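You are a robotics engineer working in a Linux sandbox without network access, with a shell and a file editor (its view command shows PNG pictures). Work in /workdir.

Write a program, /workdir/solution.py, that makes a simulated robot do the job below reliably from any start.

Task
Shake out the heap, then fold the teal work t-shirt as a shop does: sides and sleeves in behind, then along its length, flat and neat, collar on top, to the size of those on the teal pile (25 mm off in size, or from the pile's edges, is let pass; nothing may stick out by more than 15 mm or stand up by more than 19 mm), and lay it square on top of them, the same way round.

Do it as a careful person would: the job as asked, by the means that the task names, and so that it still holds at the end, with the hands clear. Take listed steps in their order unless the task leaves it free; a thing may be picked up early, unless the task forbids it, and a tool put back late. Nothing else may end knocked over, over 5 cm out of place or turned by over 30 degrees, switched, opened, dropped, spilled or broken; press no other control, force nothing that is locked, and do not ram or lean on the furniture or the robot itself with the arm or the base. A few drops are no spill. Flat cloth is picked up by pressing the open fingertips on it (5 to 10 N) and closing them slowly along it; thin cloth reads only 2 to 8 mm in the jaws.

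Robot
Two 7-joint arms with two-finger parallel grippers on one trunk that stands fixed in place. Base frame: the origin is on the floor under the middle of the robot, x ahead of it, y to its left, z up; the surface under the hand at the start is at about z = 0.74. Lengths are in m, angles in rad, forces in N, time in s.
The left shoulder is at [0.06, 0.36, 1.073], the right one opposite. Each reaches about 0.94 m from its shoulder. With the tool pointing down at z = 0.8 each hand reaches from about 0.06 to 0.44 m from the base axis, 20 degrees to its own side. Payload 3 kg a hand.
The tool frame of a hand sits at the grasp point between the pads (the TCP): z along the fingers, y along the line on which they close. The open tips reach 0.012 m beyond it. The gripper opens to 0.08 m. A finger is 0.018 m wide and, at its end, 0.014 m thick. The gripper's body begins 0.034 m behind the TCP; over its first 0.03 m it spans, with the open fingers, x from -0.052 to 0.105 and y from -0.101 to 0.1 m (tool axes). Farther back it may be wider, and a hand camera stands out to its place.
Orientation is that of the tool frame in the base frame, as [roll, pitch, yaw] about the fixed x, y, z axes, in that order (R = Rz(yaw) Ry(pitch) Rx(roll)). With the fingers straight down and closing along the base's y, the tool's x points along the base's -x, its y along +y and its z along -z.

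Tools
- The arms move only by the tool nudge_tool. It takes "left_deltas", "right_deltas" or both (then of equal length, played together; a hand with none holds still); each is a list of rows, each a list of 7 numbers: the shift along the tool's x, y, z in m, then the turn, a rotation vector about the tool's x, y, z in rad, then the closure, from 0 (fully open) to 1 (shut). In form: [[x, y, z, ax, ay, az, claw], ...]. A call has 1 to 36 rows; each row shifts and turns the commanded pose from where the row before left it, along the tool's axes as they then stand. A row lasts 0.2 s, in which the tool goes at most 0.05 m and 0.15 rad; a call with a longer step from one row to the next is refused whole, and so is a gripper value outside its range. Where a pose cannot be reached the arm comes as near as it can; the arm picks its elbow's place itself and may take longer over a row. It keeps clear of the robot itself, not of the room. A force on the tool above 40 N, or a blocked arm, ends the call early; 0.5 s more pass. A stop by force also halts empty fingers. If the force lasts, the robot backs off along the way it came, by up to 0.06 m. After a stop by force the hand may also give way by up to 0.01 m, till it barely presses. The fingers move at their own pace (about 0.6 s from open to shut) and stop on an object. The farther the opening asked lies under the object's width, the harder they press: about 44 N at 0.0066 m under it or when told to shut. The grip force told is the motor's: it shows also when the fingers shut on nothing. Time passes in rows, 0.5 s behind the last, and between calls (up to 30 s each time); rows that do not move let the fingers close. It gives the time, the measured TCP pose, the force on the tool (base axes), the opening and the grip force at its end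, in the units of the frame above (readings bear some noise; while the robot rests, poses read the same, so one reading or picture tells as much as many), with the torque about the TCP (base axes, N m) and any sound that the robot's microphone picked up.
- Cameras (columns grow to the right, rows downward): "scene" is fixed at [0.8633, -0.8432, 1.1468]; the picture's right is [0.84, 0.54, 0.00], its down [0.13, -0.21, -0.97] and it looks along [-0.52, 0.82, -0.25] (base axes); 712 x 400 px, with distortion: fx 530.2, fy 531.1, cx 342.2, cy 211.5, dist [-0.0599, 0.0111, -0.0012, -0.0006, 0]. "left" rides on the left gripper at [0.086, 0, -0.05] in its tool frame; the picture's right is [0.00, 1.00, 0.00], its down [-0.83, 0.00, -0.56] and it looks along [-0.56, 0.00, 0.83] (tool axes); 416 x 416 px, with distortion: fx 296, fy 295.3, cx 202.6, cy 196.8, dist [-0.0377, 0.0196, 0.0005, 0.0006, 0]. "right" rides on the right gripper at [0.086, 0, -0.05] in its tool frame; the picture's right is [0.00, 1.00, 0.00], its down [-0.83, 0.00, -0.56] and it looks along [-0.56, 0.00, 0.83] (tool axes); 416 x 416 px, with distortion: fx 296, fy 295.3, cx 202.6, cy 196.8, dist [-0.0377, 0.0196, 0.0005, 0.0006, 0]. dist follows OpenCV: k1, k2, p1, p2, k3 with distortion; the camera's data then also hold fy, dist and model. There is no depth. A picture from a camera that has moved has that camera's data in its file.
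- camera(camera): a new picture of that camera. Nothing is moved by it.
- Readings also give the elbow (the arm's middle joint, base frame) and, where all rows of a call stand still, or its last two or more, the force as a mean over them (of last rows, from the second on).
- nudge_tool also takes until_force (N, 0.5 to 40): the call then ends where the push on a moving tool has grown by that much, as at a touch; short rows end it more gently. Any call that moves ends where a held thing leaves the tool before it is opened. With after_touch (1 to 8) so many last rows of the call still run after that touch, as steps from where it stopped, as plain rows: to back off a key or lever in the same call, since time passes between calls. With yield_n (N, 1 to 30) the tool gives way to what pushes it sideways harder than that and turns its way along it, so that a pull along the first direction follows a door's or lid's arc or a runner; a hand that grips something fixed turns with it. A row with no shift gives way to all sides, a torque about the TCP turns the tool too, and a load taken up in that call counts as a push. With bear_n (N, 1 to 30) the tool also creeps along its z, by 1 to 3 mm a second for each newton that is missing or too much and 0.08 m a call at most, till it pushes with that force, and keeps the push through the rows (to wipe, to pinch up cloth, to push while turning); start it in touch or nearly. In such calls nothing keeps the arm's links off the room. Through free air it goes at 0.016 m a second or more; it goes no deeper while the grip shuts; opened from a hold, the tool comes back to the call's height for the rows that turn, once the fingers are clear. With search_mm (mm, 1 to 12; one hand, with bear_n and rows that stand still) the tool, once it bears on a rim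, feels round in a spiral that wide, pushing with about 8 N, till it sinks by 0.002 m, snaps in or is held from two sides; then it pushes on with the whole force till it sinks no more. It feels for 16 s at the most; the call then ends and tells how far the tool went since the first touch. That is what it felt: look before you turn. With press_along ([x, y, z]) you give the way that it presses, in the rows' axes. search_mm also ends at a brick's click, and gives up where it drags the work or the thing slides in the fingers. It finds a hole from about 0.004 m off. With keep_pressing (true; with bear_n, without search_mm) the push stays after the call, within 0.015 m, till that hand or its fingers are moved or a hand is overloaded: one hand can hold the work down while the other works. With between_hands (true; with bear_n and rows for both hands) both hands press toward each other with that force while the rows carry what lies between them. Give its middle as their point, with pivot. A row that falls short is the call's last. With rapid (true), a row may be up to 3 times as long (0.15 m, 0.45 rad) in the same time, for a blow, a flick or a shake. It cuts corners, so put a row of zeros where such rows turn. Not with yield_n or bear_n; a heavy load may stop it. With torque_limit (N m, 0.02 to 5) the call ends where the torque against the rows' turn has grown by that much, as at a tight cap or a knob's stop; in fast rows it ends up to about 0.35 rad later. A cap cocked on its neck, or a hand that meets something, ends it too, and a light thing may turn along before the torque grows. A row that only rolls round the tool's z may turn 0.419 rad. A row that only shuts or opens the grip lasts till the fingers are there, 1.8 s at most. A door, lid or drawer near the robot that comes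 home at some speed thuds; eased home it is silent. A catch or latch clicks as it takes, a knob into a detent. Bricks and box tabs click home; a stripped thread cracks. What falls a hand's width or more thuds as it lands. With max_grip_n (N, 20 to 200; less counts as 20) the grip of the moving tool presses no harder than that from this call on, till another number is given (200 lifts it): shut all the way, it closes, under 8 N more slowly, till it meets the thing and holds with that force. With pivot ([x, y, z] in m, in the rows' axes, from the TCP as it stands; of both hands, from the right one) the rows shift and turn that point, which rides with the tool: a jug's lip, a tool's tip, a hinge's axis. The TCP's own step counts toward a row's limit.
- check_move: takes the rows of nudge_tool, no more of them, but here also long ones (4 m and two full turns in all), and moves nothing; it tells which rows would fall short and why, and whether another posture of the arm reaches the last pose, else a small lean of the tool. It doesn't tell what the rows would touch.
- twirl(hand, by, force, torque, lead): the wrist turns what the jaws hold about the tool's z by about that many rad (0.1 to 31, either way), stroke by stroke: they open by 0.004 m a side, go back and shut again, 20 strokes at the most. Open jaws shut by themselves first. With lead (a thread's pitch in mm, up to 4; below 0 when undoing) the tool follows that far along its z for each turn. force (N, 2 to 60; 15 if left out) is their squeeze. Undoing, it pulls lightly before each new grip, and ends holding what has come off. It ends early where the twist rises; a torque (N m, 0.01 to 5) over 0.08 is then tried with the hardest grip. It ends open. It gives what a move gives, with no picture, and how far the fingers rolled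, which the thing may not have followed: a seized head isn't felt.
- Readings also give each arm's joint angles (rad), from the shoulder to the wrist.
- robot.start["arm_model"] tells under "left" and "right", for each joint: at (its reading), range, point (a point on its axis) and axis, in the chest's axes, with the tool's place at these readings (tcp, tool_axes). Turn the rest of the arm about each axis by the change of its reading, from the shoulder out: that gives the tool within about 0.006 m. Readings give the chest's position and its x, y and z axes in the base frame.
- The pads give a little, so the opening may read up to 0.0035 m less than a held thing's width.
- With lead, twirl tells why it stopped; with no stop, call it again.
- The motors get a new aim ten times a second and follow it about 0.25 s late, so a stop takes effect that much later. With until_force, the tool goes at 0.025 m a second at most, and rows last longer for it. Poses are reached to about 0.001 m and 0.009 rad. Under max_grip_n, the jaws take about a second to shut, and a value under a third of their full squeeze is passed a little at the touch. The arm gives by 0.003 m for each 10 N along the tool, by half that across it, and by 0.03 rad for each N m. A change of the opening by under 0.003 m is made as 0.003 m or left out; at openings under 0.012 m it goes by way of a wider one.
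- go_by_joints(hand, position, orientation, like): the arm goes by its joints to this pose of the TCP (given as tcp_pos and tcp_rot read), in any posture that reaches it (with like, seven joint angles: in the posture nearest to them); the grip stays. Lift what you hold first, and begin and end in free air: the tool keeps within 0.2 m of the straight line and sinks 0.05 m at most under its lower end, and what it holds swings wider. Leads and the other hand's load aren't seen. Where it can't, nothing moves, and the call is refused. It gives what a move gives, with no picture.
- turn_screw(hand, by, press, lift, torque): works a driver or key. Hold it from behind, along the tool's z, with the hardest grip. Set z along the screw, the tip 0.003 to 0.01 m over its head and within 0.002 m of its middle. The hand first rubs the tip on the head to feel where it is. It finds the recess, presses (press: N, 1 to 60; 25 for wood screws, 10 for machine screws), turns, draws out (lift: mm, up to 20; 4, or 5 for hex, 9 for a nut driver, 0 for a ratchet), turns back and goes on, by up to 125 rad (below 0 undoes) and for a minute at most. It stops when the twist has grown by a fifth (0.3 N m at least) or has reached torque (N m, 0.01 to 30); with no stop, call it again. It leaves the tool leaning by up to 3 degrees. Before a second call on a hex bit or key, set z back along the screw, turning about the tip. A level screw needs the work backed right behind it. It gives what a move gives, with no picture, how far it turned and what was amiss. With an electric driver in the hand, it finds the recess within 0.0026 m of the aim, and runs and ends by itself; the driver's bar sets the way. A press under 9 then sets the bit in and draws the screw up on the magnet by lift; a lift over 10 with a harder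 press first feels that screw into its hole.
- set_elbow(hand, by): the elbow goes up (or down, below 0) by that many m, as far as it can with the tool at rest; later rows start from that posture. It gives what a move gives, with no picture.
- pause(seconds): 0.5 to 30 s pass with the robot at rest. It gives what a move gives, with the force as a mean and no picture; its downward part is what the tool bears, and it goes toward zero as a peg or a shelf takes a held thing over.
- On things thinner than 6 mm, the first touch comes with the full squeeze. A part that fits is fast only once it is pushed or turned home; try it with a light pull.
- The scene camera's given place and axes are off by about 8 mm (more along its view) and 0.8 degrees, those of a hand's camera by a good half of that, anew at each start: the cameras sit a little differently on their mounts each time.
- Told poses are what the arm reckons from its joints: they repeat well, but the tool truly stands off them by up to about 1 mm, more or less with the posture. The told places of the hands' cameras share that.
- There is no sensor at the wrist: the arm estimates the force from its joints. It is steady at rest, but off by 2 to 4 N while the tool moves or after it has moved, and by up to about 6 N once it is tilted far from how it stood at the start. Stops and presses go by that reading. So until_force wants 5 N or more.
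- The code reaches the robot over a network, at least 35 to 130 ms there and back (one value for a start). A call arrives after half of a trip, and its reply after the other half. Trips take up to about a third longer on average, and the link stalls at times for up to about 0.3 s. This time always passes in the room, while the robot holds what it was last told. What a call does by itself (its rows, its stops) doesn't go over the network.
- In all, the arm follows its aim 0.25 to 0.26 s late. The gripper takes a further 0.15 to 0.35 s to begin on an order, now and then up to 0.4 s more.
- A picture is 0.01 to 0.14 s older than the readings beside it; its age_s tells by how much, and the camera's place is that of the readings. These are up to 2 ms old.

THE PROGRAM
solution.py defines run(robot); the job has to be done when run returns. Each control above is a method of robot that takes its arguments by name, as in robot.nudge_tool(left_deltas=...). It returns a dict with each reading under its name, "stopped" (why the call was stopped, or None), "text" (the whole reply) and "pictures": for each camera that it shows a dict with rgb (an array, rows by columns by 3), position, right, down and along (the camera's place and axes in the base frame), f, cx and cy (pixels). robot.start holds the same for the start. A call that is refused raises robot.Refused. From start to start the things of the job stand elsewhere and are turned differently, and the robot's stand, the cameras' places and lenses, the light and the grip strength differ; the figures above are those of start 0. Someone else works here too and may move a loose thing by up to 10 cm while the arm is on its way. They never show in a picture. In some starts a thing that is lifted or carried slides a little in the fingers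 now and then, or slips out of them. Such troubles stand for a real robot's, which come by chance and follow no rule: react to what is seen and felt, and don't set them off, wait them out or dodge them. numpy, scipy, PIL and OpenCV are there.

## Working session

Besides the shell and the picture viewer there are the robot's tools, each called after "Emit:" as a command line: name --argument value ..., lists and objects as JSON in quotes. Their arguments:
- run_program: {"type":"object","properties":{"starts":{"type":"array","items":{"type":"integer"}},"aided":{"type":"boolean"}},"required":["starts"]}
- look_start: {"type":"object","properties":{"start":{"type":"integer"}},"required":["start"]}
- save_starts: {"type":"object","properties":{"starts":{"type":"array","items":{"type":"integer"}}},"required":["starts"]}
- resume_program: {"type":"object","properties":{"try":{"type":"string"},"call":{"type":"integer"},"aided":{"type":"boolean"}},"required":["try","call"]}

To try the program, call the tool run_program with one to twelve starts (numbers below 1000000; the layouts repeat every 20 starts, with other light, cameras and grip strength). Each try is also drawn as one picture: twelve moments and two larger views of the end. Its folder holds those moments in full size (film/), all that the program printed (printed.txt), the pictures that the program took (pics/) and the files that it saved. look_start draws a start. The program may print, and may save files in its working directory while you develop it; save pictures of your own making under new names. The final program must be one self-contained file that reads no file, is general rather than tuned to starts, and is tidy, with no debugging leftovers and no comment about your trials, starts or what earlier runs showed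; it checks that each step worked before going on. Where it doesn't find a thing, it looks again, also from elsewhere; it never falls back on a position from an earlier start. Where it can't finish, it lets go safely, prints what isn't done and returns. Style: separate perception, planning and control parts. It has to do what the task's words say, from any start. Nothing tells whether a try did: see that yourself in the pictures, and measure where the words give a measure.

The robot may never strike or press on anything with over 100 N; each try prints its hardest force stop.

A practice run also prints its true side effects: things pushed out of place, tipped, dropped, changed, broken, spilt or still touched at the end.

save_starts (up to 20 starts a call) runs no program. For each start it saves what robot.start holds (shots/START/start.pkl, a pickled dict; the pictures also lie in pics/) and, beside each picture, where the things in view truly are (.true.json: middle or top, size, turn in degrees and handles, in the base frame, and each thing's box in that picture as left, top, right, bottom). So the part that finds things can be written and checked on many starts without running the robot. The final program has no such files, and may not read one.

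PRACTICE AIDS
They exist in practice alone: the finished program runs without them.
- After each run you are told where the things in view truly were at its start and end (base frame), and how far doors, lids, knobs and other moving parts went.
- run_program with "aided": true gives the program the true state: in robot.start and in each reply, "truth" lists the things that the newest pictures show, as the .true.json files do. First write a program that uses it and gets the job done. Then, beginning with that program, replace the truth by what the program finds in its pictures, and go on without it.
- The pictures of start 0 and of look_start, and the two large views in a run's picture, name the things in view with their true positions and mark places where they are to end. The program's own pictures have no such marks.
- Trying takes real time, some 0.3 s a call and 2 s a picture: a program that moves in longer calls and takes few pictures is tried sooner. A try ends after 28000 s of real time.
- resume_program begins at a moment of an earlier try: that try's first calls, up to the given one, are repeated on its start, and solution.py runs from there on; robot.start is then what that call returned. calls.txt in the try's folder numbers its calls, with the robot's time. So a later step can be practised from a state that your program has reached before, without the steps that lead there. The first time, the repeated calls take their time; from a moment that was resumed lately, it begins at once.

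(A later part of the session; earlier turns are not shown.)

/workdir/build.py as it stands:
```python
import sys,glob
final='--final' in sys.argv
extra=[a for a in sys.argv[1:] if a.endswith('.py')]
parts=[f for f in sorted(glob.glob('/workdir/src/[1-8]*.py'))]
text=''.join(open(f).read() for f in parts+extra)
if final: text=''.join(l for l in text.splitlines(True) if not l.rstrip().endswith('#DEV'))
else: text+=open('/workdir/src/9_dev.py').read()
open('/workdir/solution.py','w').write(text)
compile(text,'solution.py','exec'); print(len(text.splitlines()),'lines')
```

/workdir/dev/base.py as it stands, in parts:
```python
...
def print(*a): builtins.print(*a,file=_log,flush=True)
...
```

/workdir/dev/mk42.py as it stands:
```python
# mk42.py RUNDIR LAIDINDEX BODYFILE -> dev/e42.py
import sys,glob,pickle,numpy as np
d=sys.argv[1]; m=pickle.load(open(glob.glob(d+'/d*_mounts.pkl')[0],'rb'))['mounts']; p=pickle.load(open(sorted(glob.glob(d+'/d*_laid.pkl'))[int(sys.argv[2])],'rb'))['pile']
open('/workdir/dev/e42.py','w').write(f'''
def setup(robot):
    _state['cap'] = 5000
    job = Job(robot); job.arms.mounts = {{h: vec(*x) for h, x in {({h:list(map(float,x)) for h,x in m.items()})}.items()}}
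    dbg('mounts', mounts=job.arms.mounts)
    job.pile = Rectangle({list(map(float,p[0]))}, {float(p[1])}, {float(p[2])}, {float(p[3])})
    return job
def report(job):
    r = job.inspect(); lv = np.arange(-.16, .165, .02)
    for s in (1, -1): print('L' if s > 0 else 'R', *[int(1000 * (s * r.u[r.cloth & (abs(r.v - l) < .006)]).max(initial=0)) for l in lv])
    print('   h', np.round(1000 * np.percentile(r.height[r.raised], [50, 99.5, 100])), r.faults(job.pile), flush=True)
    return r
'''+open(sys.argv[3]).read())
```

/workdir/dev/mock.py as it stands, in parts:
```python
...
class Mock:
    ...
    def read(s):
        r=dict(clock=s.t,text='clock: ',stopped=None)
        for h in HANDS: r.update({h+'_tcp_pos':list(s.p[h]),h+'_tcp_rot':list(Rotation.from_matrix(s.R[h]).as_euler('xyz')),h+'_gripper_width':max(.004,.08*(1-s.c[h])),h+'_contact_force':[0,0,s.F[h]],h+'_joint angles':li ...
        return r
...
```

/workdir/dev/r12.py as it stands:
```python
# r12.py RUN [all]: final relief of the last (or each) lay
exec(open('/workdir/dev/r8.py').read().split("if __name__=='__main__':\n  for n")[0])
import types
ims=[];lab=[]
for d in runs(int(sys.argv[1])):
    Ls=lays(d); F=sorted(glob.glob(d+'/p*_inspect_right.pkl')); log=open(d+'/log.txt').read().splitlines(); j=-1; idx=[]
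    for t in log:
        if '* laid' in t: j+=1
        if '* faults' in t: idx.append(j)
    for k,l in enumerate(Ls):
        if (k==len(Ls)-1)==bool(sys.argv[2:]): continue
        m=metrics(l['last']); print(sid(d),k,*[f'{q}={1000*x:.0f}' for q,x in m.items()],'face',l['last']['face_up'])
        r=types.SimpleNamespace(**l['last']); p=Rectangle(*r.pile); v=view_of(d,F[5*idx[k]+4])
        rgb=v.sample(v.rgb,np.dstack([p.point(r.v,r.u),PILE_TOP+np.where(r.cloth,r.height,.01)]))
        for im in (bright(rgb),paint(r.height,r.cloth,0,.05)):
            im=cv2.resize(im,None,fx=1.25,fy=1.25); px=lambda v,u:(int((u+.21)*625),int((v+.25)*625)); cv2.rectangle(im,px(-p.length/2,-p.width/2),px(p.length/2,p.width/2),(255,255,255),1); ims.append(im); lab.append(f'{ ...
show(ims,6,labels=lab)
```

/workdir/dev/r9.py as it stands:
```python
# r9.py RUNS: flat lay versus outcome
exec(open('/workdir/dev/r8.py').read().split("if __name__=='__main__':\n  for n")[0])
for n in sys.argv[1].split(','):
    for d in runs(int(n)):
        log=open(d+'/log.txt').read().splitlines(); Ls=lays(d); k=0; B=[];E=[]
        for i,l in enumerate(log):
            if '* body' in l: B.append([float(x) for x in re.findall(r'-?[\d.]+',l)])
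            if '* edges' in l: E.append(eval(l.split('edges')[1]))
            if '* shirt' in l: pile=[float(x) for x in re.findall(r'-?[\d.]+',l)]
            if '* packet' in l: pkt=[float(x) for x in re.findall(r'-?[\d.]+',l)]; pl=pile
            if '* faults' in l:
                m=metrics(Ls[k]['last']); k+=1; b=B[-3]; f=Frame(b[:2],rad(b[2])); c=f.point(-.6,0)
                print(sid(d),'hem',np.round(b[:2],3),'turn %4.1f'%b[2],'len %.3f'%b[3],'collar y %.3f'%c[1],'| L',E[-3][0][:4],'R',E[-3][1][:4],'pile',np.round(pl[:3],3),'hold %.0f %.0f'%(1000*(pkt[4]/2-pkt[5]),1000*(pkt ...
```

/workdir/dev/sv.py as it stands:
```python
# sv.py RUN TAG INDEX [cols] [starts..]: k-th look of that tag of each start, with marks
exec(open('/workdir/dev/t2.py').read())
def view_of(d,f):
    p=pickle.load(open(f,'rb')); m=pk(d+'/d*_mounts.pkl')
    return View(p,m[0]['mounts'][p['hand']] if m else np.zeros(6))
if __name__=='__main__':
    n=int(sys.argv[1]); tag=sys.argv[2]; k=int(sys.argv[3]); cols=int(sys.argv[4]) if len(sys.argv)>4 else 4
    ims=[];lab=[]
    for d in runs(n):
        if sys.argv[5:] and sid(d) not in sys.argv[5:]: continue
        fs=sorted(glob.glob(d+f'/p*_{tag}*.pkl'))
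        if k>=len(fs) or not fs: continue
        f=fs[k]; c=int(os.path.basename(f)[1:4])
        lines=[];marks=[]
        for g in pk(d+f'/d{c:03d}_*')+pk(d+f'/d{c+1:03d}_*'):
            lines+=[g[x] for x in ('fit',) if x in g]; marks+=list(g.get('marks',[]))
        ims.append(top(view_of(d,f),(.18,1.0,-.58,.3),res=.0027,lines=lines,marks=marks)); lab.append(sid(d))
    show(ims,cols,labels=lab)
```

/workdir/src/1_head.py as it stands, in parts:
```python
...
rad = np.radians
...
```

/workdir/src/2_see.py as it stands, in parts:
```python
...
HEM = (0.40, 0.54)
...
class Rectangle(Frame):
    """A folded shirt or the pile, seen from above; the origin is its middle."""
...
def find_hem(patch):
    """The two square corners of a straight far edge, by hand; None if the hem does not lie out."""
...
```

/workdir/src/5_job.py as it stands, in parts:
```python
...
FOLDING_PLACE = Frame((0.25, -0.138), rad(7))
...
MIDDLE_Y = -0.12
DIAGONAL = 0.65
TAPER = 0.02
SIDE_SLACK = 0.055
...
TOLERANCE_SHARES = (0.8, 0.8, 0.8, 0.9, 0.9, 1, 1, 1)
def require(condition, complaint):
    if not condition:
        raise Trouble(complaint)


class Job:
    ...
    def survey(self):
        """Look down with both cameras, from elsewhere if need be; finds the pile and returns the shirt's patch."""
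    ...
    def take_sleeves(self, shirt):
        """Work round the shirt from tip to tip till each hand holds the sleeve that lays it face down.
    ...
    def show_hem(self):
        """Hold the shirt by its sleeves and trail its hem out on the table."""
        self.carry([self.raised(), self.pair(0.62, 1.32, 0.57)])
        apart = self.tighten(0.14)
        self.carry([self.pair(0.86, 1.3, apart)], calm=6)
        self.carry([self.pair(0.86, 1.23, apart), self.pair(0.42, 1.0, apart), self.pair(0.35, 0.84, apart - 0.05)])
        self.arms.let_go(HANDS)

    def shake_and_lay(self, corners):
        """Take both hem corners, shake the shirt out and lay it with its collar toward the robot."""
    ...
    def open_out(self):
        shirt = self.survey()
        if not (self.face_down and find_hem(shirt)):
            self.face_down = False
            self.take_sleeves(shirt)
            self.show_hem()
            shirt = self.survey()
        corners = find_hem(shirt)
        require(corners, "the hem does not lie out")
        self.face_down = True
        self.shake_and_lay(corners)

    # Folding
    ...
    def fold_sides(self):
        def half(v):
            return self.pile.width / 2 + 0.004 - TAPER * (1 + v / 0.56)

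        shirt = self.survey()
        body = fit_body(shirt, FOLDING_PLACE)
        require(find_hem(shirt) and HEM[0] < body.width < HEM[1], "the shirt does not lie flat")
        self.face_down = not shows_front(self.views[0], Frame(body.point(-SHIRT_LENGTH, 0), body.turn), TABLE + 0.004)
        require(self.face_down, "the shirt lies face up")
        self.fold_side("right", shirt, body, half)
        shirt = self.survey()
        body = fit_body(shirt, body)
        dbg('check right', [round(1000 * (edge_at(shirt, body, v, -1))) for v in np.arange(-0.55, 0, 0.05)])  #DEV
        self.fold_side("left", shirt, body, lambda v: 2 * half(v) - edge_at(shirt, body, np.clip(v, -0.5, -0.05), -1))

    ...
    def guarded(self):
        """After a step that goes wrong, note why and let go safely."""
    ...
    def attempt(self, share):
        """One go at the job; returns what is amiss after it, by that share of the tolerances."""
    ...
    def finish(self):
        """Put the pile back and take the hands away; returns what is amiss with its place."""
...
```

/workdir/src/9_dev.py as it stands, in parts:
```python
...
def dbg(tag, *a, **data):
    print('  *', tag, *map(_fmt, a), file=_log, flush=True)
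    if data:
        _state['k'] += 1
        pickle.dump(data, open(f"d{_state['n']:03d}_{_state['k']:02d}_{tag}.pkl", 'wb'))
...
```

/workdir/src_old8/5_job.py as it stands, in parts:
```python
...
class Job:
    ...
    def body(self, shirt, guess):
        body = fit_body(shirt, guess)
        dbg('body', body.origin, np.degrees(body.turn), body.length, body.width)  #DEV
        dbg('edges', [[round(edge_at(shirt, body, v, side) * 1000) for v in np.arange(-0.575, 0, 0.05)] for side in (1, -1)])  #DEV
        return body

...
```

```bash
cd /workdir; python3 - <<'E'
def sub(f,a,b,n=1):
    s=open(f).read(); assert s.count(a)==n,(f,a,s.count(a)); open(f,'w').write(s.replace(a,b))
J='src/5_job.py'
sub(J,'''        shirt = self.survey()
        if not (self.face_down and find_hem(shirt)):
            self.face_down = False
            self.take_sleeves(shirt)
            self.show_hem()
            shirt = self.survey()
        corners = find_hem(shirt)
        require(corners, "the hem does not lie out")
        self.face_down = True
        self.shake_and_lay(corners)
''','''        """Lay the shirt out face down; if it lies so already, it is taken straight by its hem."""
        shirt = self.survey()
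        corners, self.face_down = self.face_down and find_hem(shirt), False
        if not corners:
            self.take_sleeves(shirt)
            self.show_hem()
            corners = find_hem(self.survey())
            require(corners, "the hem does not lie out")
            self.face_down = True
        self.shake_and_lay(corners)
''')
sub(J,'''        require(find_hem(shirt) and HEM[0] < body.width < HEM[1], "the shirt does not lie flat")
''','''        require(find_hem(shirt) and HEM[0] < body.width < HEM[1], "the shirt does not lie flat")
        require(abs(body.turn - FOLDING_PLACE.turn) < MOST_SKEW, "the shirt lies askew")
''')
sub(J,'''DIAGONAL = 0.65
''','''MOST_SKEW = rad(4)
DIAGONAL = 0.65
''')
E
grep -nE "^#(5[5-9]|6[0-9]) |\* (body|pile size|hem|mounts)" runs/043_start129/log.txt | head -40; sed -n 58,68p runs/043_start129/calls.txt | cut -c1-150; python3 dev/r9.py 39,41,43 2>&1 | cut -c1-230
```

```text
25:  * mounts
36:  * pile size [ 0.502 -0.748] 5.194 0.354 0.283
124:  * hem? 0.442 1.030 0.009 0.000
125:  * hem {left: [0.79  0.127], right: [ 0.785 -0.315]}
138:#55 tighten<shake_and_lay t=129.6 real=858 stopped in row 1 (left hand): the force on the tool changed by as much as was asked; the commanded pose now lies on the row's line, as far along as the tool got 
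141:#56 tighten<shake_and_lay t=130.9 real=869 stopped in row 1 (left hand): the force on the tool changed by as much as was asked; the commanded pose now lies on the row's line, as far along as the tool got 
147:#57 shake_and_lay<open_out t=133.5 real=891  
150:#58 carry<shake_and_lay t=136.6 real=911  
153:#59 carry<shake_and_lay t=142.7 real=963  
156:#60 let_go<shake_and_lay t=145.5 real=977  
159:#61 survey<fold_sides t=151.0 real=981  
162:#62 camera left
163:#63 camera right
165:  * body [ 0.882 -0.043] 12.315 0.675 0.464
167:  * hem? 0.423 1.005 0.013 0.000
170:#64 fold_side<fold_sides t=158.5 real=986  
173:#65 pinch<fold_side t=161.2 real=990  
175:#66 touch_down<pinch t=162.6 real=999  
177:#67 pinch<fold_side t=168.2 real=1044  
179:#68 fold_side<fold_sides t=169.8 real=1057  
182:#69 pinch<fold_side t=172.8 real=1082  
209:  * body [ 0.878 -0.007] 12.345 0.682 0.387
250:  * body [ 0.888 -0.057] 13.203 0.681 0.267
641:  * hem? 0.459 1.015 0.005 0.000
642:  * hem {left: [0.747 0.144], right: [ 0.751 -0.315]}
683:  * body [ 0.88  -0.065] 8.282 0.672 0.472
685:  * hem? 0.442 0.981 0.006 0.000
725:  * body [ 0.877 -0.027] 8.059 0.666 0.375
766:  * body [ 0.879 -0.062] 9.342 0.667 0.271
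58 136.6 s nudge_tool
59 142.7 s nudge_tool
60 145.5 s nudge_tool
61 151.0 s nudge_tool
62 151.1 s camera
63 151.2 s camera
64 158.5 s nudge_tool
65 161.2 s nudge_tool
66 162.6 s nudge_tool
67 168.2 s nudge_tool
68 169.8 s nudge_tool
100 hem [ 0.881 -0.065] turn  8.9 len 0.673 collar y -0.158 | L [302, 310, 286, 258] R [283, 275, 259, 242] pile [ 0.484 -0.456 10.892] hold 50 60 | Wmed=274 Wext=294 bL=10 bR=10
102 hem [ 0.879 -0.063] turn  7.9 len 0.671 collar y -0.145 | L [296, 310, 285, 256] R [294, 284, 264, 245] pile [ 0.48  -0.451 14.142] hold 60 60 | Wmed=272 Wext=290 bL=8 bR=10
103 hem [ 0.889 -0.06 ] turn  7.8 len 0.681 collar y -0.141 | L [301, 349, 327, 300] R [294, 282, 266, 248] pile [ 0.494 -0.45  11.519] hold 50 60 | Wmed=268 Wext=282 bL=10 bR=4
104 hem [ 0.877 -0.064] turn  7.6 len 0.671 collar y -0.143 | L [295, 354, 337, 304] R [298, 290, 266, 249] pile [ 0.477 -0.438 11.899] hold 60 60 | Wmed=266 Wext=274 bL=6 bR=2
105 hem [ 0.887 -0.063] turn  7.1 len 0.675 collar y -0.137 | L [305, 304, 281, 271] R [293, 283, 263, 245] pile [ 0.475 -0.443 13.977] hold 60 60 | Wmed=264 Wext=270 bL=4 bR=2
106 hem [ 0.888 -0.068] turn  6.1 len 0.675 collar y -0.132 | L [309, 299, 278, 251] R [289, 294, 269, 249] pile [ 0.475 -0.446 13.623] hold 60 60 | Wmed=262 Wext=286 bL=22 bR=2
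107 hem [ 0.888 -0.061] turn  9.3 len 0.682 collar y -0.158 | L [298, 316, 287, 261] R [292, 280, 262, 244] pile [ 0.47  -0.442 12.223] hold 60 60 | Wmed=272 Wext=300 bL=14 bR=14
107 hem [ 0.886 -0.057] turn  6.1 len 0.653 collar y -0.121 | L [317, 316, 283, 257] R [254, 275, 262, 248] pile [ 0.471 -0.431 13.795] hold 60 60 | Wmed=264 Wext=278 bL=12 bR=2
109 hem [ 0.88  -0.033] turn 14.5 len 0.675 collar y -0.183 | L [272, 336, 325, 285] R [275, 263, 248, 232] pile [ 0.483 -0.465 10.989] hold 45 60 | Wmed=318 Wext=362 bL=36 bR=8
109 hem [ 0.889 -0.064] turn  6.7 len 0.677 collar y -0.134 | L [306, 302, 279, 251] R [292, 287, 265, 247] pile [ 0.476 -0.434 11.373] hold 60 60 | Wmed=260 Wext=280 bL=18 bR=2
110 hem [ 0.887 -0.057] turn  9.3 len 0.682 collar y -0.154 | L [292, 341, 330, 286] R [287, 275, 257, 237] pile [ 0.475 -0.455 12.174] hold 60 60 | Wmed=274 Wext=294 bL=12 bR=8
111 hem [ 0.883 -0.065] turn  9.0 len 0.682 collar y -0.159 | L [293, 347, 325, 301] R [285, 274, 257, 240] pile [ 0.478 -0.461 13.653] hold 61 61 | Wmed=268 Wext=276 bL=4 bR=4
112 hem [ 0.89  -0.061] turn 11.7 len 0.677 collar y -0.182 | L [287, 318, 295, 266] R [287, 275, 258, 239] pile [ 0.492 -0.497 12.166] hold 20 60 | Wmed=306 Wext=342 bL=18 bR=18
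112 hem [ 0.884 -0.06 ] turn  6.7 len 0.669 collar y -0.130 | L [274, 325, 318, 317] R [289, 283, 265, 248] pile [ 0.478 -0.446 11.763] hold 60 60 | Wmed=292 Wext=308 bL=6 bR=10
113 hem [ 0.885 -0.067] turn  6.7 len 0.682 collar y -0.137 | L [297, 341, 328, 300] R [295, 283, 266, 248] pile [ 0.479 -0.446 12.089] hold 60 60 | Wmed=286 Wext=302 bL=12 bR=4
113 hem [ 0.889 -0.074] turn  6.5 len 0.683 collar y -0.142 | L [296, 346, 334, 302] R [296, 285, 264, 244] pile [ 0.481 -0.459 11.955] hold 60 60 | Wmed=288 Wext=310 bL=8 bR=14
114 hem [ 0.879 -0.066] turn  8.7 len 0.674 collar y -0.157 | L [293, 334, 323, 300] R [292, 282, 266, 249] pile [ 0.511 -0.464 13.5  ] hold 35 60 | Wmed=282 Wext=300 bL=12 bR=6
114 hem [ 0.882 -0.058] turn  8.3 len 0.675 collar y -0.145 | L [309, 315, 285, 258] R [291, 282, 263, 244] pile [ 0.502 -0.453 12.765] hold 51 61 | Wmed=272 Wext=284 bL=6 bR=6
115 hem [ 0.888 -0.066] turn  6.7 len 0.673 collar y -0.136 | L [302, 296, 270, 250] R [290, 281, 264, 245] pile [ 0.478 -0.442 11.923] hold 60 60 | Wmed=282 Wext=284 bL=0 bR=2
116 hem [ 0.879 -0.069] turn  8.2 len 0.666 collar y -0.154 | L [268, 342, 311, 276] R [286, 279, 261, 244] pile [ 0.483 -0.444 10.61 ] hold 60 60 | Wmed=272 Wext=288 bL=6 bR=10
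117 hem [ 0.878 -0.066] turn  7.0 len 0.669 collar y -0.139 | L [275, 338, 323, 298] R [289, 285, 269, 250] pile [ 0.479 -0.45  11.202] hold 60 60 | Wmed=274 Wext=292 bL=16 bR=2
117 hem [ 0.886 -0.06 ] turn  6.8 len 0.671 collar y -0.131 | L [279, 306, 306, 263] R [291, 282, 264, 244] pile [ 0.476 -0.437 11.35 ] hold 60 60 | Wmed=280 Wext=296 bL=6 bR=10
118 hem [ 0.885 -0.054] turn 10.1 len 0.679 collar y -0.159 | L [282, 321, 317, 294] R [288, 279, 262, 244] pile [ 0.471 -0.463 12.636] hold 60 60 | Wmed=274 Wext=296 bL=16 bR=6
118 hem [ 0.884 -0.076] turn  7.5 len 0.677 collar y -0.154 | L [279, 314, 313, 274] R [291, 284, 267, 247] pile [ 0.468 -0.464 11.409] hold 60 60 | Wmed=288 Wext=300 bL=4 bR=8
119 hem [ 0.882 -0.063] turn  8.7 len 0.673 collar y -0.154 | L [288, 320, 311, 297] R [260, 268, 273, 276] pile [ 0.489 -0.496 14.057] hold 30 60 | Wmed=302 Wext=326 bL=16 bR=8
119 hem [ 0.882 -0.067] turn  7.9 len 0.671 collar y -0.149 | L [310, 304, 279, 251] R [292, 282, 263, 246] pile [ 0.482 -0.457 13.858] hold 59 59 | Wmed=278 Wext=288 bL=0 bR=10
120 hem [ 0.885 -0.067] turn  7.6 len 0.671 collar y -0.147 | L [284, 347, 330, 293] R [279, 285, 283, 281] pile [ 0.486 -0.465 10.593] hold 45 60 | Wmed=296 Wext=312 bL=8 bR=8
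121 hem [ 0.878 -0.049] turn 11.1 len 0.674 collar y -0.164 | L [268, 312, 301, 275] R [285, 274, 259, 242] pile [ 0.482 -0.454 11.502] hold 59 59 | Wmed=272 Wext=292 bL=4 bR=16
121 hem [ 0.88  -0.057] turn  7.5 len 0.680 collar y -0.135 | L [305, 316, 289, 285] R [291, 281, 266, 246] pile [ 0.478 -0.448 13.624] hold 60 60 | Wmed=284 Wext=294 bL=8 bR=2
122 hem [ 0.878 -0.057] turn  6.7 len 0.668 collar y -0.127 | L [273, 340, 326, 304] R [289, 282, 264, 246] pile [ 0.48  -0.436 13.719] hold 60 60 | Wmed=270 Wext=284 bL=10 bR=4
123 hem [ 0.884 -0.062] turn  8.7 len 0.679 collar y -0.152 | L [300, 316, 288, 258] R [291, 281, 264, 245] pile [ 0.494 -0.45  11.108] hold 55 60 | Wmed=274 Wext=298 bL=12 bR=12
124 hem [ 0.879 -0.043] turn  8.7 len 0.677 collar y -0.134 | L [284, 314, 288, 260] R [286, 273, 259, 240] pile [ 0.475 -0.44  13.286] hold 60 60 | Wmed=274 Wext=280 bL=2 bR=4
125 hem [ 0.885 -0.062] turn  8.4 len 0.681 collar y -0.150 | L [305, 332, 298, 262] R [279, 274, 262, 242] pile [ 0.477 -0.451 11.361] hold 61 61 | Wmed=300 Wext=344 bL=8 bR=36
125 hem [ 0.886 -0.051] turn  8.9 len 0.681 collar y -0.144 | L [297, 319, 313, 281] R [291, 282, 264, 246] pile [ 0.473 -0.437 12.088] hold 60 60 | Wmed=284 Wext=292 bL=4 bR=4
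126 hem [ 0.886 -0.06 ] turn  8.7 len 0.682 collar y -0.151 | L [279, 305, 297, 282] R [281, 272, 257, 243] pile [ 0.486 -0.49  11.545] hold 20 60 | Wmed=278 Wext=304 bL=14 bR=12
126 hem [ 0.89  -0.065] turn  7.0 len 0.680 collar y -0.138 | L [294, 349, 335, 305] R [292, 280, 266, 246] pile [ 0.478 -0.453 11.21 ] hold 60 60 | Wmed=278 Wext=288 bL=4 bR=6
127 hem [ 0.887 -0.066] turn  7.2 len 0.684 collar y -0.141 | L [308, 300, 278, 259] R [290, 281, 262, 245] pile [ 0.469 -0.455 11.678] hold 61 61 | Wmed=272 Wext=286 bL=4 bR=10
128 hem [ 0.89  -0.067] turn  7.7 len 0.680 collar y -0.148 | L [287, 296, 275, 254] R [292, 280, 260, 243] pile [ 0.483 -0.46  11.559] hold 60 60 | Wmed=280 Wext=288 bL=4 bR=4
129 hem [ 0.88  -0.065] turn  8.3 len 0.672 collar y -0.151 | L [304, 324, 298, 261] R [287, 276, 262, 244] pile [ 0.478 -0.453 12.827] hold 60 60 | Wmed=274 Wext=282 bL=4 bR=4
130 hem [ 0.888 -0.061] turn  9.3 len 0.681 collar y -0.158 | L [290, 315, 309, 271] R [289, 277, 261, 242] pile [ 0.473 -0.456 11.74 ] hold 59 59 | Wmed=270 Wext=276 bL=4 bR=2
131 hem [ 0.893 -0.062] turn  8.7 len 0.685 collar y -0.153 | L [285, 312, 305, 269] R [289, 276, 260, 241] pile [ 0.479 -0.463 13.661] hold 60 60 | Wmed=288 Wext=292 bL=4 bR=0
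132 hem [ 0.883 -0.061] turn  6.7 len 0.669 collar y -0.131 | L [309, 300, 276, 254] R [297, 284, 262, 242] pile [ 0.478 -0.434 12.054] hold 61 61 | Wmed=266 Wext=272 bL=4 bR=2
133 hem [ 0.88  -0.058] turn  8.8 len 0.678 collar y -0.150 | L [296, 316, 290, 268] R [216, 292, 289, 283] pile [ 0.482 -0.448 12.957] hold 60 60 | Wmed=264 Wext=272 bL=4 bR=4
134 hem [ 0.884 -0.065] turn  7.8 len 0.677 collar y -0.146 | L [297, 315, 286, 257] R [293, 283, 267, 246] pile [ 0.507 -0.457 13.87 ] hold 45 60 | Wmed=268 Wext=280 bL=2 bR=10
138 hem [ 0.887 -0.065] turn  8.9 len 0.680 collar y -0.158 | L [302, 356, 338, 306] R [289, 277, 261, 243] pile [ 0.471 -0.459 11.018] hold 60 60 | Wmed=268 Wext=284 bL=4 bR=12
138 hem [ 0.891 -0.065] turn  5.6 len 0.678 collar y -0.124 | L [310, 321, 315, 307] R [293, 292, 271, 254] pile [ 0.473 -0.431 11.48 ] hold 60 60 | Wmed=280 Wext=288 bL=6 bR=2
```

```bash
cd /workdir; cat > dev/b44.py <<'E'
def run(robot):
    job = setup(robot)
    job.pile = Rectangle((0.502, -0.748), rad(5.194), 0.354, 0.283)
    job.face_down = True
    with job.guarded():
        job.fold_sides()
    for share in TOLERANCE_SHARES[:2]:
        faults = job.attempt(share)
        dbg('FAULTS', faults)
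        if not faults: break
    print(faults + job.finish())
E
python3 dev/mk42.py runs/043_start129 0 dev/b44.py && python3 build.py dev/e42.py
```

```text
1546 lines
```

Emit:
resume_program --try "043_start129" --call 63 --aided true

```text
start 129: the program ran to its end; ended at 496 s after 163 calls; force stops 0; side effects: none; picture: runs/044_start129/film.png
truly, at the start (base frame, m): teal work t-shirt middle [0.531, -0.265, 0.781], its own corners (two of the hem, then the upper outer ends) [[0.626, -0.252, 0.749], [0.523, -0.287, 0.741], [0.617, -0.158, 0.748], [0.606, -0.329, 0.741]], the middle of its top edge [0.425, -0.231, 0.744], 12% lying open; folded teal t-shirt middle [0.506, -0.747, 0.778], turned -85.0 degrees; folded teal t-shirt middle [0.511, -0.749, 0.758], turned -87.0 degrees; laundry board middle [0.506, -0.753, 0.744], turned -86.0 degrees
truly, at the end (base frame, m): teal work t-shirt middle [0.495, -0.748, 0.8], its own corners (two of the hem, then the upper outer ends) [[0.633, -0.659, 0.797], [0.628, -0.795, 0.801], [0.591, -0.818, 0.802], [0.585, -0.672, 0.81]], the middle of its top edge [0.679, -0.731, 0.79], 29% lying open
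Setback: the shirt lies askew
[]
```

```bash
cd /workdir; grep -E "^  \* (TROUBLE|FAULTS|faults|returned|tuck|pat|body|hem|SHORT|packet|laid)" runs/044_start129/log.txt | cut -c1-220; python3 dev/r12.py 44
```

```text
  * body [ 0.883 -0.043] 12.313 0.675 0.464
  * hem? 0.426 1.006 0.013 0.000
  * TROUBLE the shirt lies askew
  * hem? 0.426 1.017 0.015 0.000
  * hem {left: [0.857 0.169], right: [ 0.906 -0.254]}
  * SHORT left 0.023 [ 0.42   0.117  1.414 -3.021  0.002  0.001  1.   ]
  * SHORT right 0.024 [ 0.48  -0.343  1.415  3.263 -0.001 -0.006  1.   ]
  * body [ 0.885 -0.056] 9.856 0.678 0.464
  * hem? 0.431 0.994 0.009 0.000
  * SHORT left 0.006 [ 0.372 -0.406  0.79  -4.325  0.329 -0.808  1.   ]
  * SHORT right 0.007 [ 0.874 -0.154  0.772  3.245  0.338  0.086  1.   ]
  * body [ 0.882 -0.021] 10.044 0.677 0.381
  * body [ 0.889 -0.068] 9.764 0.679 0.267
  * packet [ 0.582 -0.123] 8.104 0.368 0.282 {left: 0.081, right: -0.081}
  * laid [134, 126, 124, 134, 134, 142] 0.088
  * pat [[-138, 124, 41], [72, 64, 38], [40, 118, 38], [-156, -128, 38], [-52, 118, 37], [126, 112, 37], [24, 50, 36], [-170, -72, 32]]
  * laid [134, 128, 128, 136, 134, 142] 0.088
  * tuck [[70, -144, -136], [110, -142, -136]]
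  * laid [134, 128, 128, 138, 134, 138] 0.088
  * pat [[-114, 120, 37]]
  * laid [136, 128, 128, 136, 132, 138] 0.088
  * faults [  6. -17.  -7.] [-9.5 -3.5 -8.5 -0.5] [6. 4.] [ 1.    -7.     9.    23.952  9.048]
  * FAULTS []
  * returned [-3.714 -2.445] 1.645
129 0 Wmed=264 Wext=276 Lext=370 medL=128 medR=136 bL=8 bR=4 near=184 far=186 bump=9 top=33 pw=283 pl=354 face True
```

View /workdir/runs/044_start129/film.png

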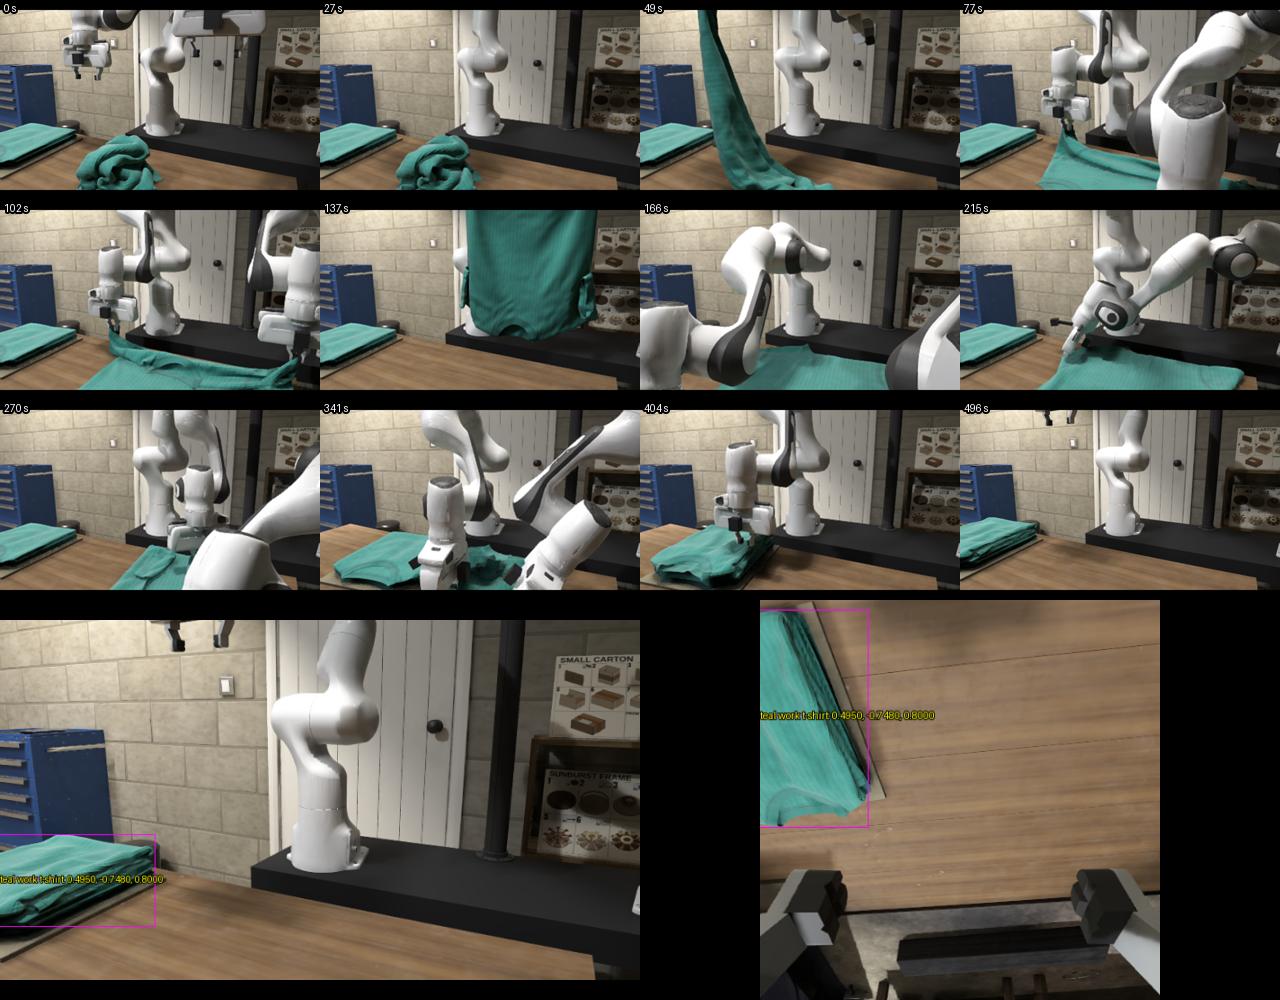

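```bash
cd /workdir; python3 build.py --final; python3 -m pyflakes solution.py 2>&1 | head; python3 - <<'E'
import ast,re,collections
s=open('/workdir/solution.py').read(); t=ast.parse(s)
names=collections.Counter(re.findall(r'[A-Za-z_]\w*',s))
for n in ast.walk(t):
    if isinstance(n,(ast.FunctionDef,ast.ClassDef)) and names[n.name]<2: print('unused def',n.name)
    if isinstance(n,ast.Assign):
        for tg in ast.walk(n):
            if isinstance(tg,ast.Name) and isinstance(tg.ctx,ast.Store) and names[tg.id]<2: print('unused',tg.id)
            if isinstance(tg,ast.Attribute) and isinstance(tg.ctx,ast.Store) and len(re.findall(r'\.'+tg.attr+r'\b',s))<2: print('unused attr',tg.attr)
for f in ast.walk(t):
    if isinstance(f,ast.FunctionDef):
        st={n.id for n in ast.walk(f) if isinstance(n,ast.Name) and isinstance(n.ctx,ast.Store)}|{a.arg for a in f.args.args}
        ld={n.id for n in ast.walk(f) if isinstance(n,ast.Name) and isinstance(n.ctx,ast.Load)}
        u=st-ld-{'_','self'}
        if u: print('unused local',f.name,u)
L=s.splitlines()
print([(i+1,len(l)) for i,l in enumerate(L) if len(l)>120].__len__(),'lines >120;',[(i+1,len(l)) for i,l in enumerate(L) if len(l)>130])
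print(re.findall(r'dbg|DEV|open\(|pickle|truth',s)); print('triple blanks',[s[:m.start()].count('\n') for m in re.finditer(r'\n\n\n\n',s)])
print(repr(s[-120:]))
E
awk 'length>120{print FILENAME":"FNR": "length": "$0}' src/[1-5]*.py | grep -v '#DEV'
```

```text
1443 lines
python3.13: No module named pyflakes
unused def run
unused local smoothest {'line'}
25 lines >120; [(389, 136), (390, 132), (1030, 131), (1185, 131), (1208, 159), (1280, 138)]
[]
triple blanks []
' faults += job.finish()\n    print("Not done: " + "; ".join(faults) if faults else "The shirt lies folded on the pile.")\n'
src/2_see.py:60: 124:         self.clear = (rows < self.centre[1] + 0.26 * self.focal[1]) | (abs(columns - self.centre[0]) < 0.27 * self.focal[0])
src/2_see.py:116: 121:             outer = np.s_[row - half - search:row + half + search + 1, column - half - search:column + half + search + 1]
src/2_see.py:264: 124:                         bounds=(-vec(0.02, 0.02, 0.07), vec(0.02, 0.02, 0.07)), loss="cauchy", f_scale=0.004, diff_step=0.2)
src/2_see.py:323: 136:     curves = [np.round(bend * u ** 2 + tilt * u).astype(int) for bend in (0.0075, 0.0095, 0.0115) for tilt in np.linspace(-0.2, 0.2, 5)]
src/2_see.py:324: 132:     scores = [np.min([third.mean(-1) for third in np.array_split(seam[depths - curve, middles + u], 3, -1)], 0) for curve in curves]
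src/2_see.py:336: 128:         spans = np.array([(u[band].min(), u[band].max()) for band in (abs(v - level) < 0.01 for level in levels) if band.any()])
src/2_see.py:438: 126:         """Places (v, u, line) toward the free end where a side lies at least so far beyond the line that it should follow."""
src/3_plan.py:141: 121:     return ON_TABLE[row, column] and pile.outside(place) > 0.1 and REACH[0] < norm(place - SHOULDER[hand][:2]) < REACH[1]
src/3_plan.py:179: 122:         if all(stretch(hand, vec(*strip.point(v, u), TABLE + 0.012), -SIDE[hand] * CARRY_LEAN[hand] * strip.across) < 0.70
src/3_plan.py:218: 123:         middles = [Frame(start + t * length * heading(a + t * (b - a) / 2), a + t * (b - a)) for t in np.linspace(0, 1, 5)]
src/4_ctrl.py:90: 123:             like = [-SIDE[hand] * toward, 0.0, 0.0, joints[3], 0.0, 1.6, float(SIDE[hand] * (self.here(hand)[3] - toward))]
src/4_ctrl.py:94: 124:                                                              orientation=list(self.readings[hand + "_tcp_rot"]), like=like))
src/4_ctrl.py:149: 127:         """Press the open fingertips on the cloth and close them along it; a hand that gets too little tries farther inside."""
src/4_ctrl.py:155: 129:             poses = {hand: shifted(p, *(0.009 * unit(inside - p[:2]))) for hand, p in poses.items() if self.width(hand) <= least}
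src/5_job.py:51: 122:                      "right": camera_pose("right", vec(0.40 + dx, dy - 0.42, 1.42), vec(0.62 + dx, dy - 0.44, TABLE), 0)})
src/5_job.py:64: 131:                       "right": camera_pose("right", vec(*pile.point(v, u), z), vec(*pile.origin, PILE_TOP), pile.turn)}, slack=0.1)
src/5_job.py:126: 122:                 if can_pinch(hand, place + 0.02 * shirt.inward(place), self.pile) and norm(place - self.last_lobe) > 0.03:
src/5_job.py:226: 131:         self.carry([held(v, z, apart, u) for v, z, u in np.linspace((-0.04, TABLE + 0.46, 0.02), (HEM_PLACE, TABLE + 0.04, 0), 8)])
src/5_job.py:249: 159:         landings = {h: within_reach(h, body.point(v, side * (2 * hinges(v) - u + (SIDE_SLACK if h == hand else SLEEVE_SLACK)))) for h, (v, u) in holds.items()}
src/5_job.py:257: 126:         arms.pinch({hand: pinch_pose(hand, grips[hand], body.across, body.turn + np.pi)}, body.point(-0.2, 0), NARROW_OPENING)
src/5_job.py:260: 124:                  other: [low_pose(other, p) for p in fold_arc(grips[other], landings[other], 0.6, 0.045, 0.04)]}, step=0.04)
src/5_job.py:326: 138:             arms.go({"right": approach + [against(frame, z) for frame in track] + [against(track[-1], z, 0.02)]}, step=0.012, slack=0.012)
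src/5_job.py:356: 123:         arms.pinch(carrying_poses(packet, -0.016, holds, TABLE + 0.014), packet.point(-0.2, 0), NARROW_OPENING, ALL_LAYERS)
src/5_job.py:357: 130:         lift = [carrying_poses(packet, v, holds, TABLE + up) for v, up in ((-0.01, 0.1), (0, 0.27), (0.03, packet.length + 0.09))]
src/5_job.py:395: 123:             return pile_pose(self.pile, v, u + np.sign(u) * (FINGER_HALF + gap), z, TUCK_OPENING, self.pile.turn + QUARTER)
```

```bash
cd /workdir; ls runs/043_start124/pics | head -70 | tr '\n' ' '; echo; f=$(ls runs/043_start124/pics/*right*.json | sed -n 3p); cat $f | head -c 900; echo; cat dev/st.py | head -40; cat dev/mock.py
```

```text
000_left.json 000_left.png 000_right.json 000_right.png 000_scene.json 000_scene.png 002_left.json 002_left.png 003_right.json 003_right.png 006_left.json 006_left.png 007_right.json 007_right.png 009_left.json 009_left.png 010_right.json 010_right.png 013_left.json 013_left.png 014_right.json 014_right.png 016_left.json 016_left.png 017_right.json 017_right.png 020_right.json 020_right.png 022_left.json 022_left.png 023_right.json 023_right.png 032_left.json 032_left.png 035_left.json 035_left.png 046_left.json 046_left.png 063_left.json 063_left.png 064_right.json 064_right.png 081_left.json 081_left.png 082_right.json 082_right.png 101_left.json 101_left.png 102_right.json 102_right.png 121_left.json 121_left.png 122_right.json 122_right.png 132_left.json 132_left.png 133_right.json 133_right.png 147_left.json 147_left.png 148_right.json 148_right.png 159_right.json 159_right.png 161_right.json 161_right.png 163_right.json 163_right.png 166_right.json 166_right.png 
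{"position": [0.6184, -0.3202, 1.2022], "right": [-0.3543, -0.9307, 0.0908], "down": [-0.9006, 0.3657, 0.235], "along": [-0.2519, 0.0015, -0.9678], "f": 296.0, "cx": 202.6, "cy": 196.8, "fy": 295.3, "dist": [-0.0377, 0.0196, 0.0005, 0.0006, 0], "model": "radial", "age_s": 0.05}
# stereo height maps
exec(open('/workdir/dev/sv.py').read().split("if __name__")[0])
def sweep(views,fr,vr,ur,zs,res=.002,win=4):
    Vv,Uu=np.meshgrid(np.arange(*vr,res),np.arange(*ur,res),indexing='ij'); P=fr.point(Vv,Uu); C=[]
    G=[]
    for v in views:
        g=np.log(v.rgb.astype(np.float32).mean(2)+6); G.append(cv2.GaussianBlur(g,(0,0),.6))
    B=lambda a,s:cv2.GaussianBlur(a,(0,0),s)
    for z in zs:
        I=[v.sample(g,at_height(P,z)) for v,g in zip(views,G)]; I=[i-B(i,5) for i in I]; I=[i/np.sqrt(B(i*i,win)+1e-5) for i in I]
        C.append(np.mean([B(I[a]*I[b],win) for a in range(len(I)) for b in range(a)],0))
    C=1-np.array(C); S=np.zeros_like(C)
    from scipy.ndimage import grey_erosion
    pen=-np.minimum(abs(np.arange(-12,13))*.05,.6)[:,None]
    for ax in (1,2):
        for sg in (1,-1):
            c=np.moveaxis(C,ax,0)[::sg]; L=c[0]; o=[L]
            for k in range(1,len(c)):
                m=L.min(0); L=c[k]+np.minimum(grey_erosion(L,structure=pen,mode='nearest'),m+.9)-m; o.append(L)
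            S+=np.moveaxis(np.array(o)[::sg],0,ax)
    H=zs[S.argmin(0)]; H=cv2.medianBlur(H.astype(np.float32),5)
    pts=np.dstack([P,H]); rgb=views[-1].sample(views[-1].rgb,pts); cl=np.all([v.sample(v.cloth,pts)>.5 for v in views],0)
    return H,rgb,cl
def paint(H,cl,lo,hi):
    im=cv2.applyColorMap(np.clip((H-lo)/(hi-lo)*255,0,255).astype(np.uint8),cv2.COLORMAP_TURBO)[...,::-1].copy(); im[~cl]//=4; return im
def bright(im):
    g=im.astype(float); sel=g[...,1]>g[...,0]*1.25; m=np.median(g[...,1][sel]) if sel.any() else 100
    return np.clip(g*125/m,0,255).astype(np.uint8)
def true_pile(d):
    for f in sorted(glob.glob(d+'/p*.pkl'))[::-1]:
        t=[q for q in pickle.load(open(f,'rb'))['truth'] or [] if 'folded' in q['name']]
        if t: q=max(t,key=lambda q:q['centre'][2]); return Rectangle(q['centre'][:2],rad(q['yaw']+90),.372,.286)
if __name__=='__main__':
    n=int(sys.argv[1]); ims=[];lab=[]
    for d in runs(n):
        if sys.argv[2:] and sid(d) not in sys.argv[2:]: continue
        R=sorted(glob.glob(d+'/p*_dev_stereo_right.pkl'))[-4:-1]
        if not R: continue
        p=true_pile(d); H,rgb,cl=sweep([view_of(d,f) for f in R],p,(-.22,.22),(-.19,.19),np.arange(.775,.845,.001))
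        inner=np.zeros_like(cl); inner[32:-32,38:-38]=1
# mock.py RUNDIR: dry run of solution.py on stored pictures, with kinematics
import sys,os,glob,pickle,tempfile
RUN=os.path.abspath(sys.argv[1])
exec(open('/workdir/dev/ik.py').read())
class Refused(Exception): pass
class Mock:
    Refused=Refused
    def __init__(s):
        s.q={h:np.array(AM[h]['at'],float) for h in HANDS}; s.p={};s.R={};s.c={h:0 for h in HANDS}; s.t=0; s.F={h:0 for h in HANDS}
        for h in HANDS: s.p[h],s.R[h]=fk(h,s.q[h])[:2]
        s.used={}; s.start=dict(s.read(),pictures={})
    def read(s):
        r=dict(clock=s.t,text='clock: ',stopped=None)
        for h in HANDS: r.update({h+'_tcp_pos':list(s.p[h]),h+'_tcp_rot':list(Rotation.from_matrix(s.R[h]).as_euler('xyz')),h+'_gripper_width':max(.004,.08*(1-s.c[h])),h+'_contact_force':[0,0,s.F[h]],h+'_joint angles':list(s.q[h]),h+'_elbow':list(fk(h,s.q[h])[2][3])})
        return r
    def nudge_tool(s,left_deltas=None,right_deltas=None,**o):
        n=0
        for h,rows in (('left',left_deltas),('right',right_deltas)):
            if rows is None: continue
            assert 1<=len(rows)<=36 and n in (0,len(rows)); n=len(rows); worst=0
            for r in rows:
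                r=np.array(r); assert norm(r[:3])<=.05*(3 if o.get('rapid') else 1) and 0<=r[6]<=1
                s.p[h]=s.p[h]+s.R[h]@r[:3]; s.R[h]=s.R[h]@Rotation.from_rotvec(r[3:6]).as_matrix(); s.c[h]=r[6]
                y,l=yaw_and_lean(s.R[h]); s.q[h],e=ik(h,vec(*s.p[h],y,*l),s.q[h]); worst=max(worst,e)
            if worst>.004:
                f=sys._getframe(1); nm=[]
                while f and len(nm)<7: nm.append(f.f_code.co_name); f=f.f_back
                print('IK',h,round(worst,3),s.p[h],s.q[h],nm[3:])
            s.F[h]=7 if 'bear_n' in o else 0
            if 'bear_n' in o and s.p[h][2]<.78: s.p[h][2]=.753
        s.t+=.2*n+.6; return s.read()
    def go_by_joints(s,hand,position,orientation,like):
        y,l=yaw_and_lean(s.R[hand]); s.q[hand],e=ik(hand,vec(*s.p[hand],y,*l),like); s.t+=2; return s.read()
    def camera(s,camera):
        f=sys._getframe(1)
        while f.f_code.co_name in ('call','look','<listcomp>','<dictcomp>','camera'): f=f.f_back
        name=f.f_code.co_name
        if name=='look_at_pile':
            f=f.f_back
            while f.f_code.co_name=='<listcomp>': f=f.f_back
            alt=f.f_code.co_name
            if alt=='inspect' and not glob.glob(f'{RUN}/p*_inspect_*'): alt='dev_stereo'
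            if glob.glob(f'{RUN}/p*_{alt}_{camera}.pkl'): name=alt
        key=(name,camera)
        fs=sorted(glob.glob(f'{RUN}/p*_{name}_{camera}.pkl')) or sorted(glob.glob(f'{RUN}/p*_survey_right.pkl'))[:1]
        k=s.used.get(key,0); s.used[key]=k+1
        pass
        if name in ('dev_stereo','inspect'): k%=len(fs)
        return dict(s.read(),pictures={camera:pickle.load(open(fs[min(k,len(fs)-1)],'rb'))})
os.makedirs('/tmp/mock',exist_ok=True); os.chdir('/tmp/mock'); [os.remove(f) for f in glob.glob('*')]
G={}; exec(compile(open('/workdir/solution.py').read(),'solution.py','exec'),G); m=Mock(); G['run'](m); print('clock',m.t)
```

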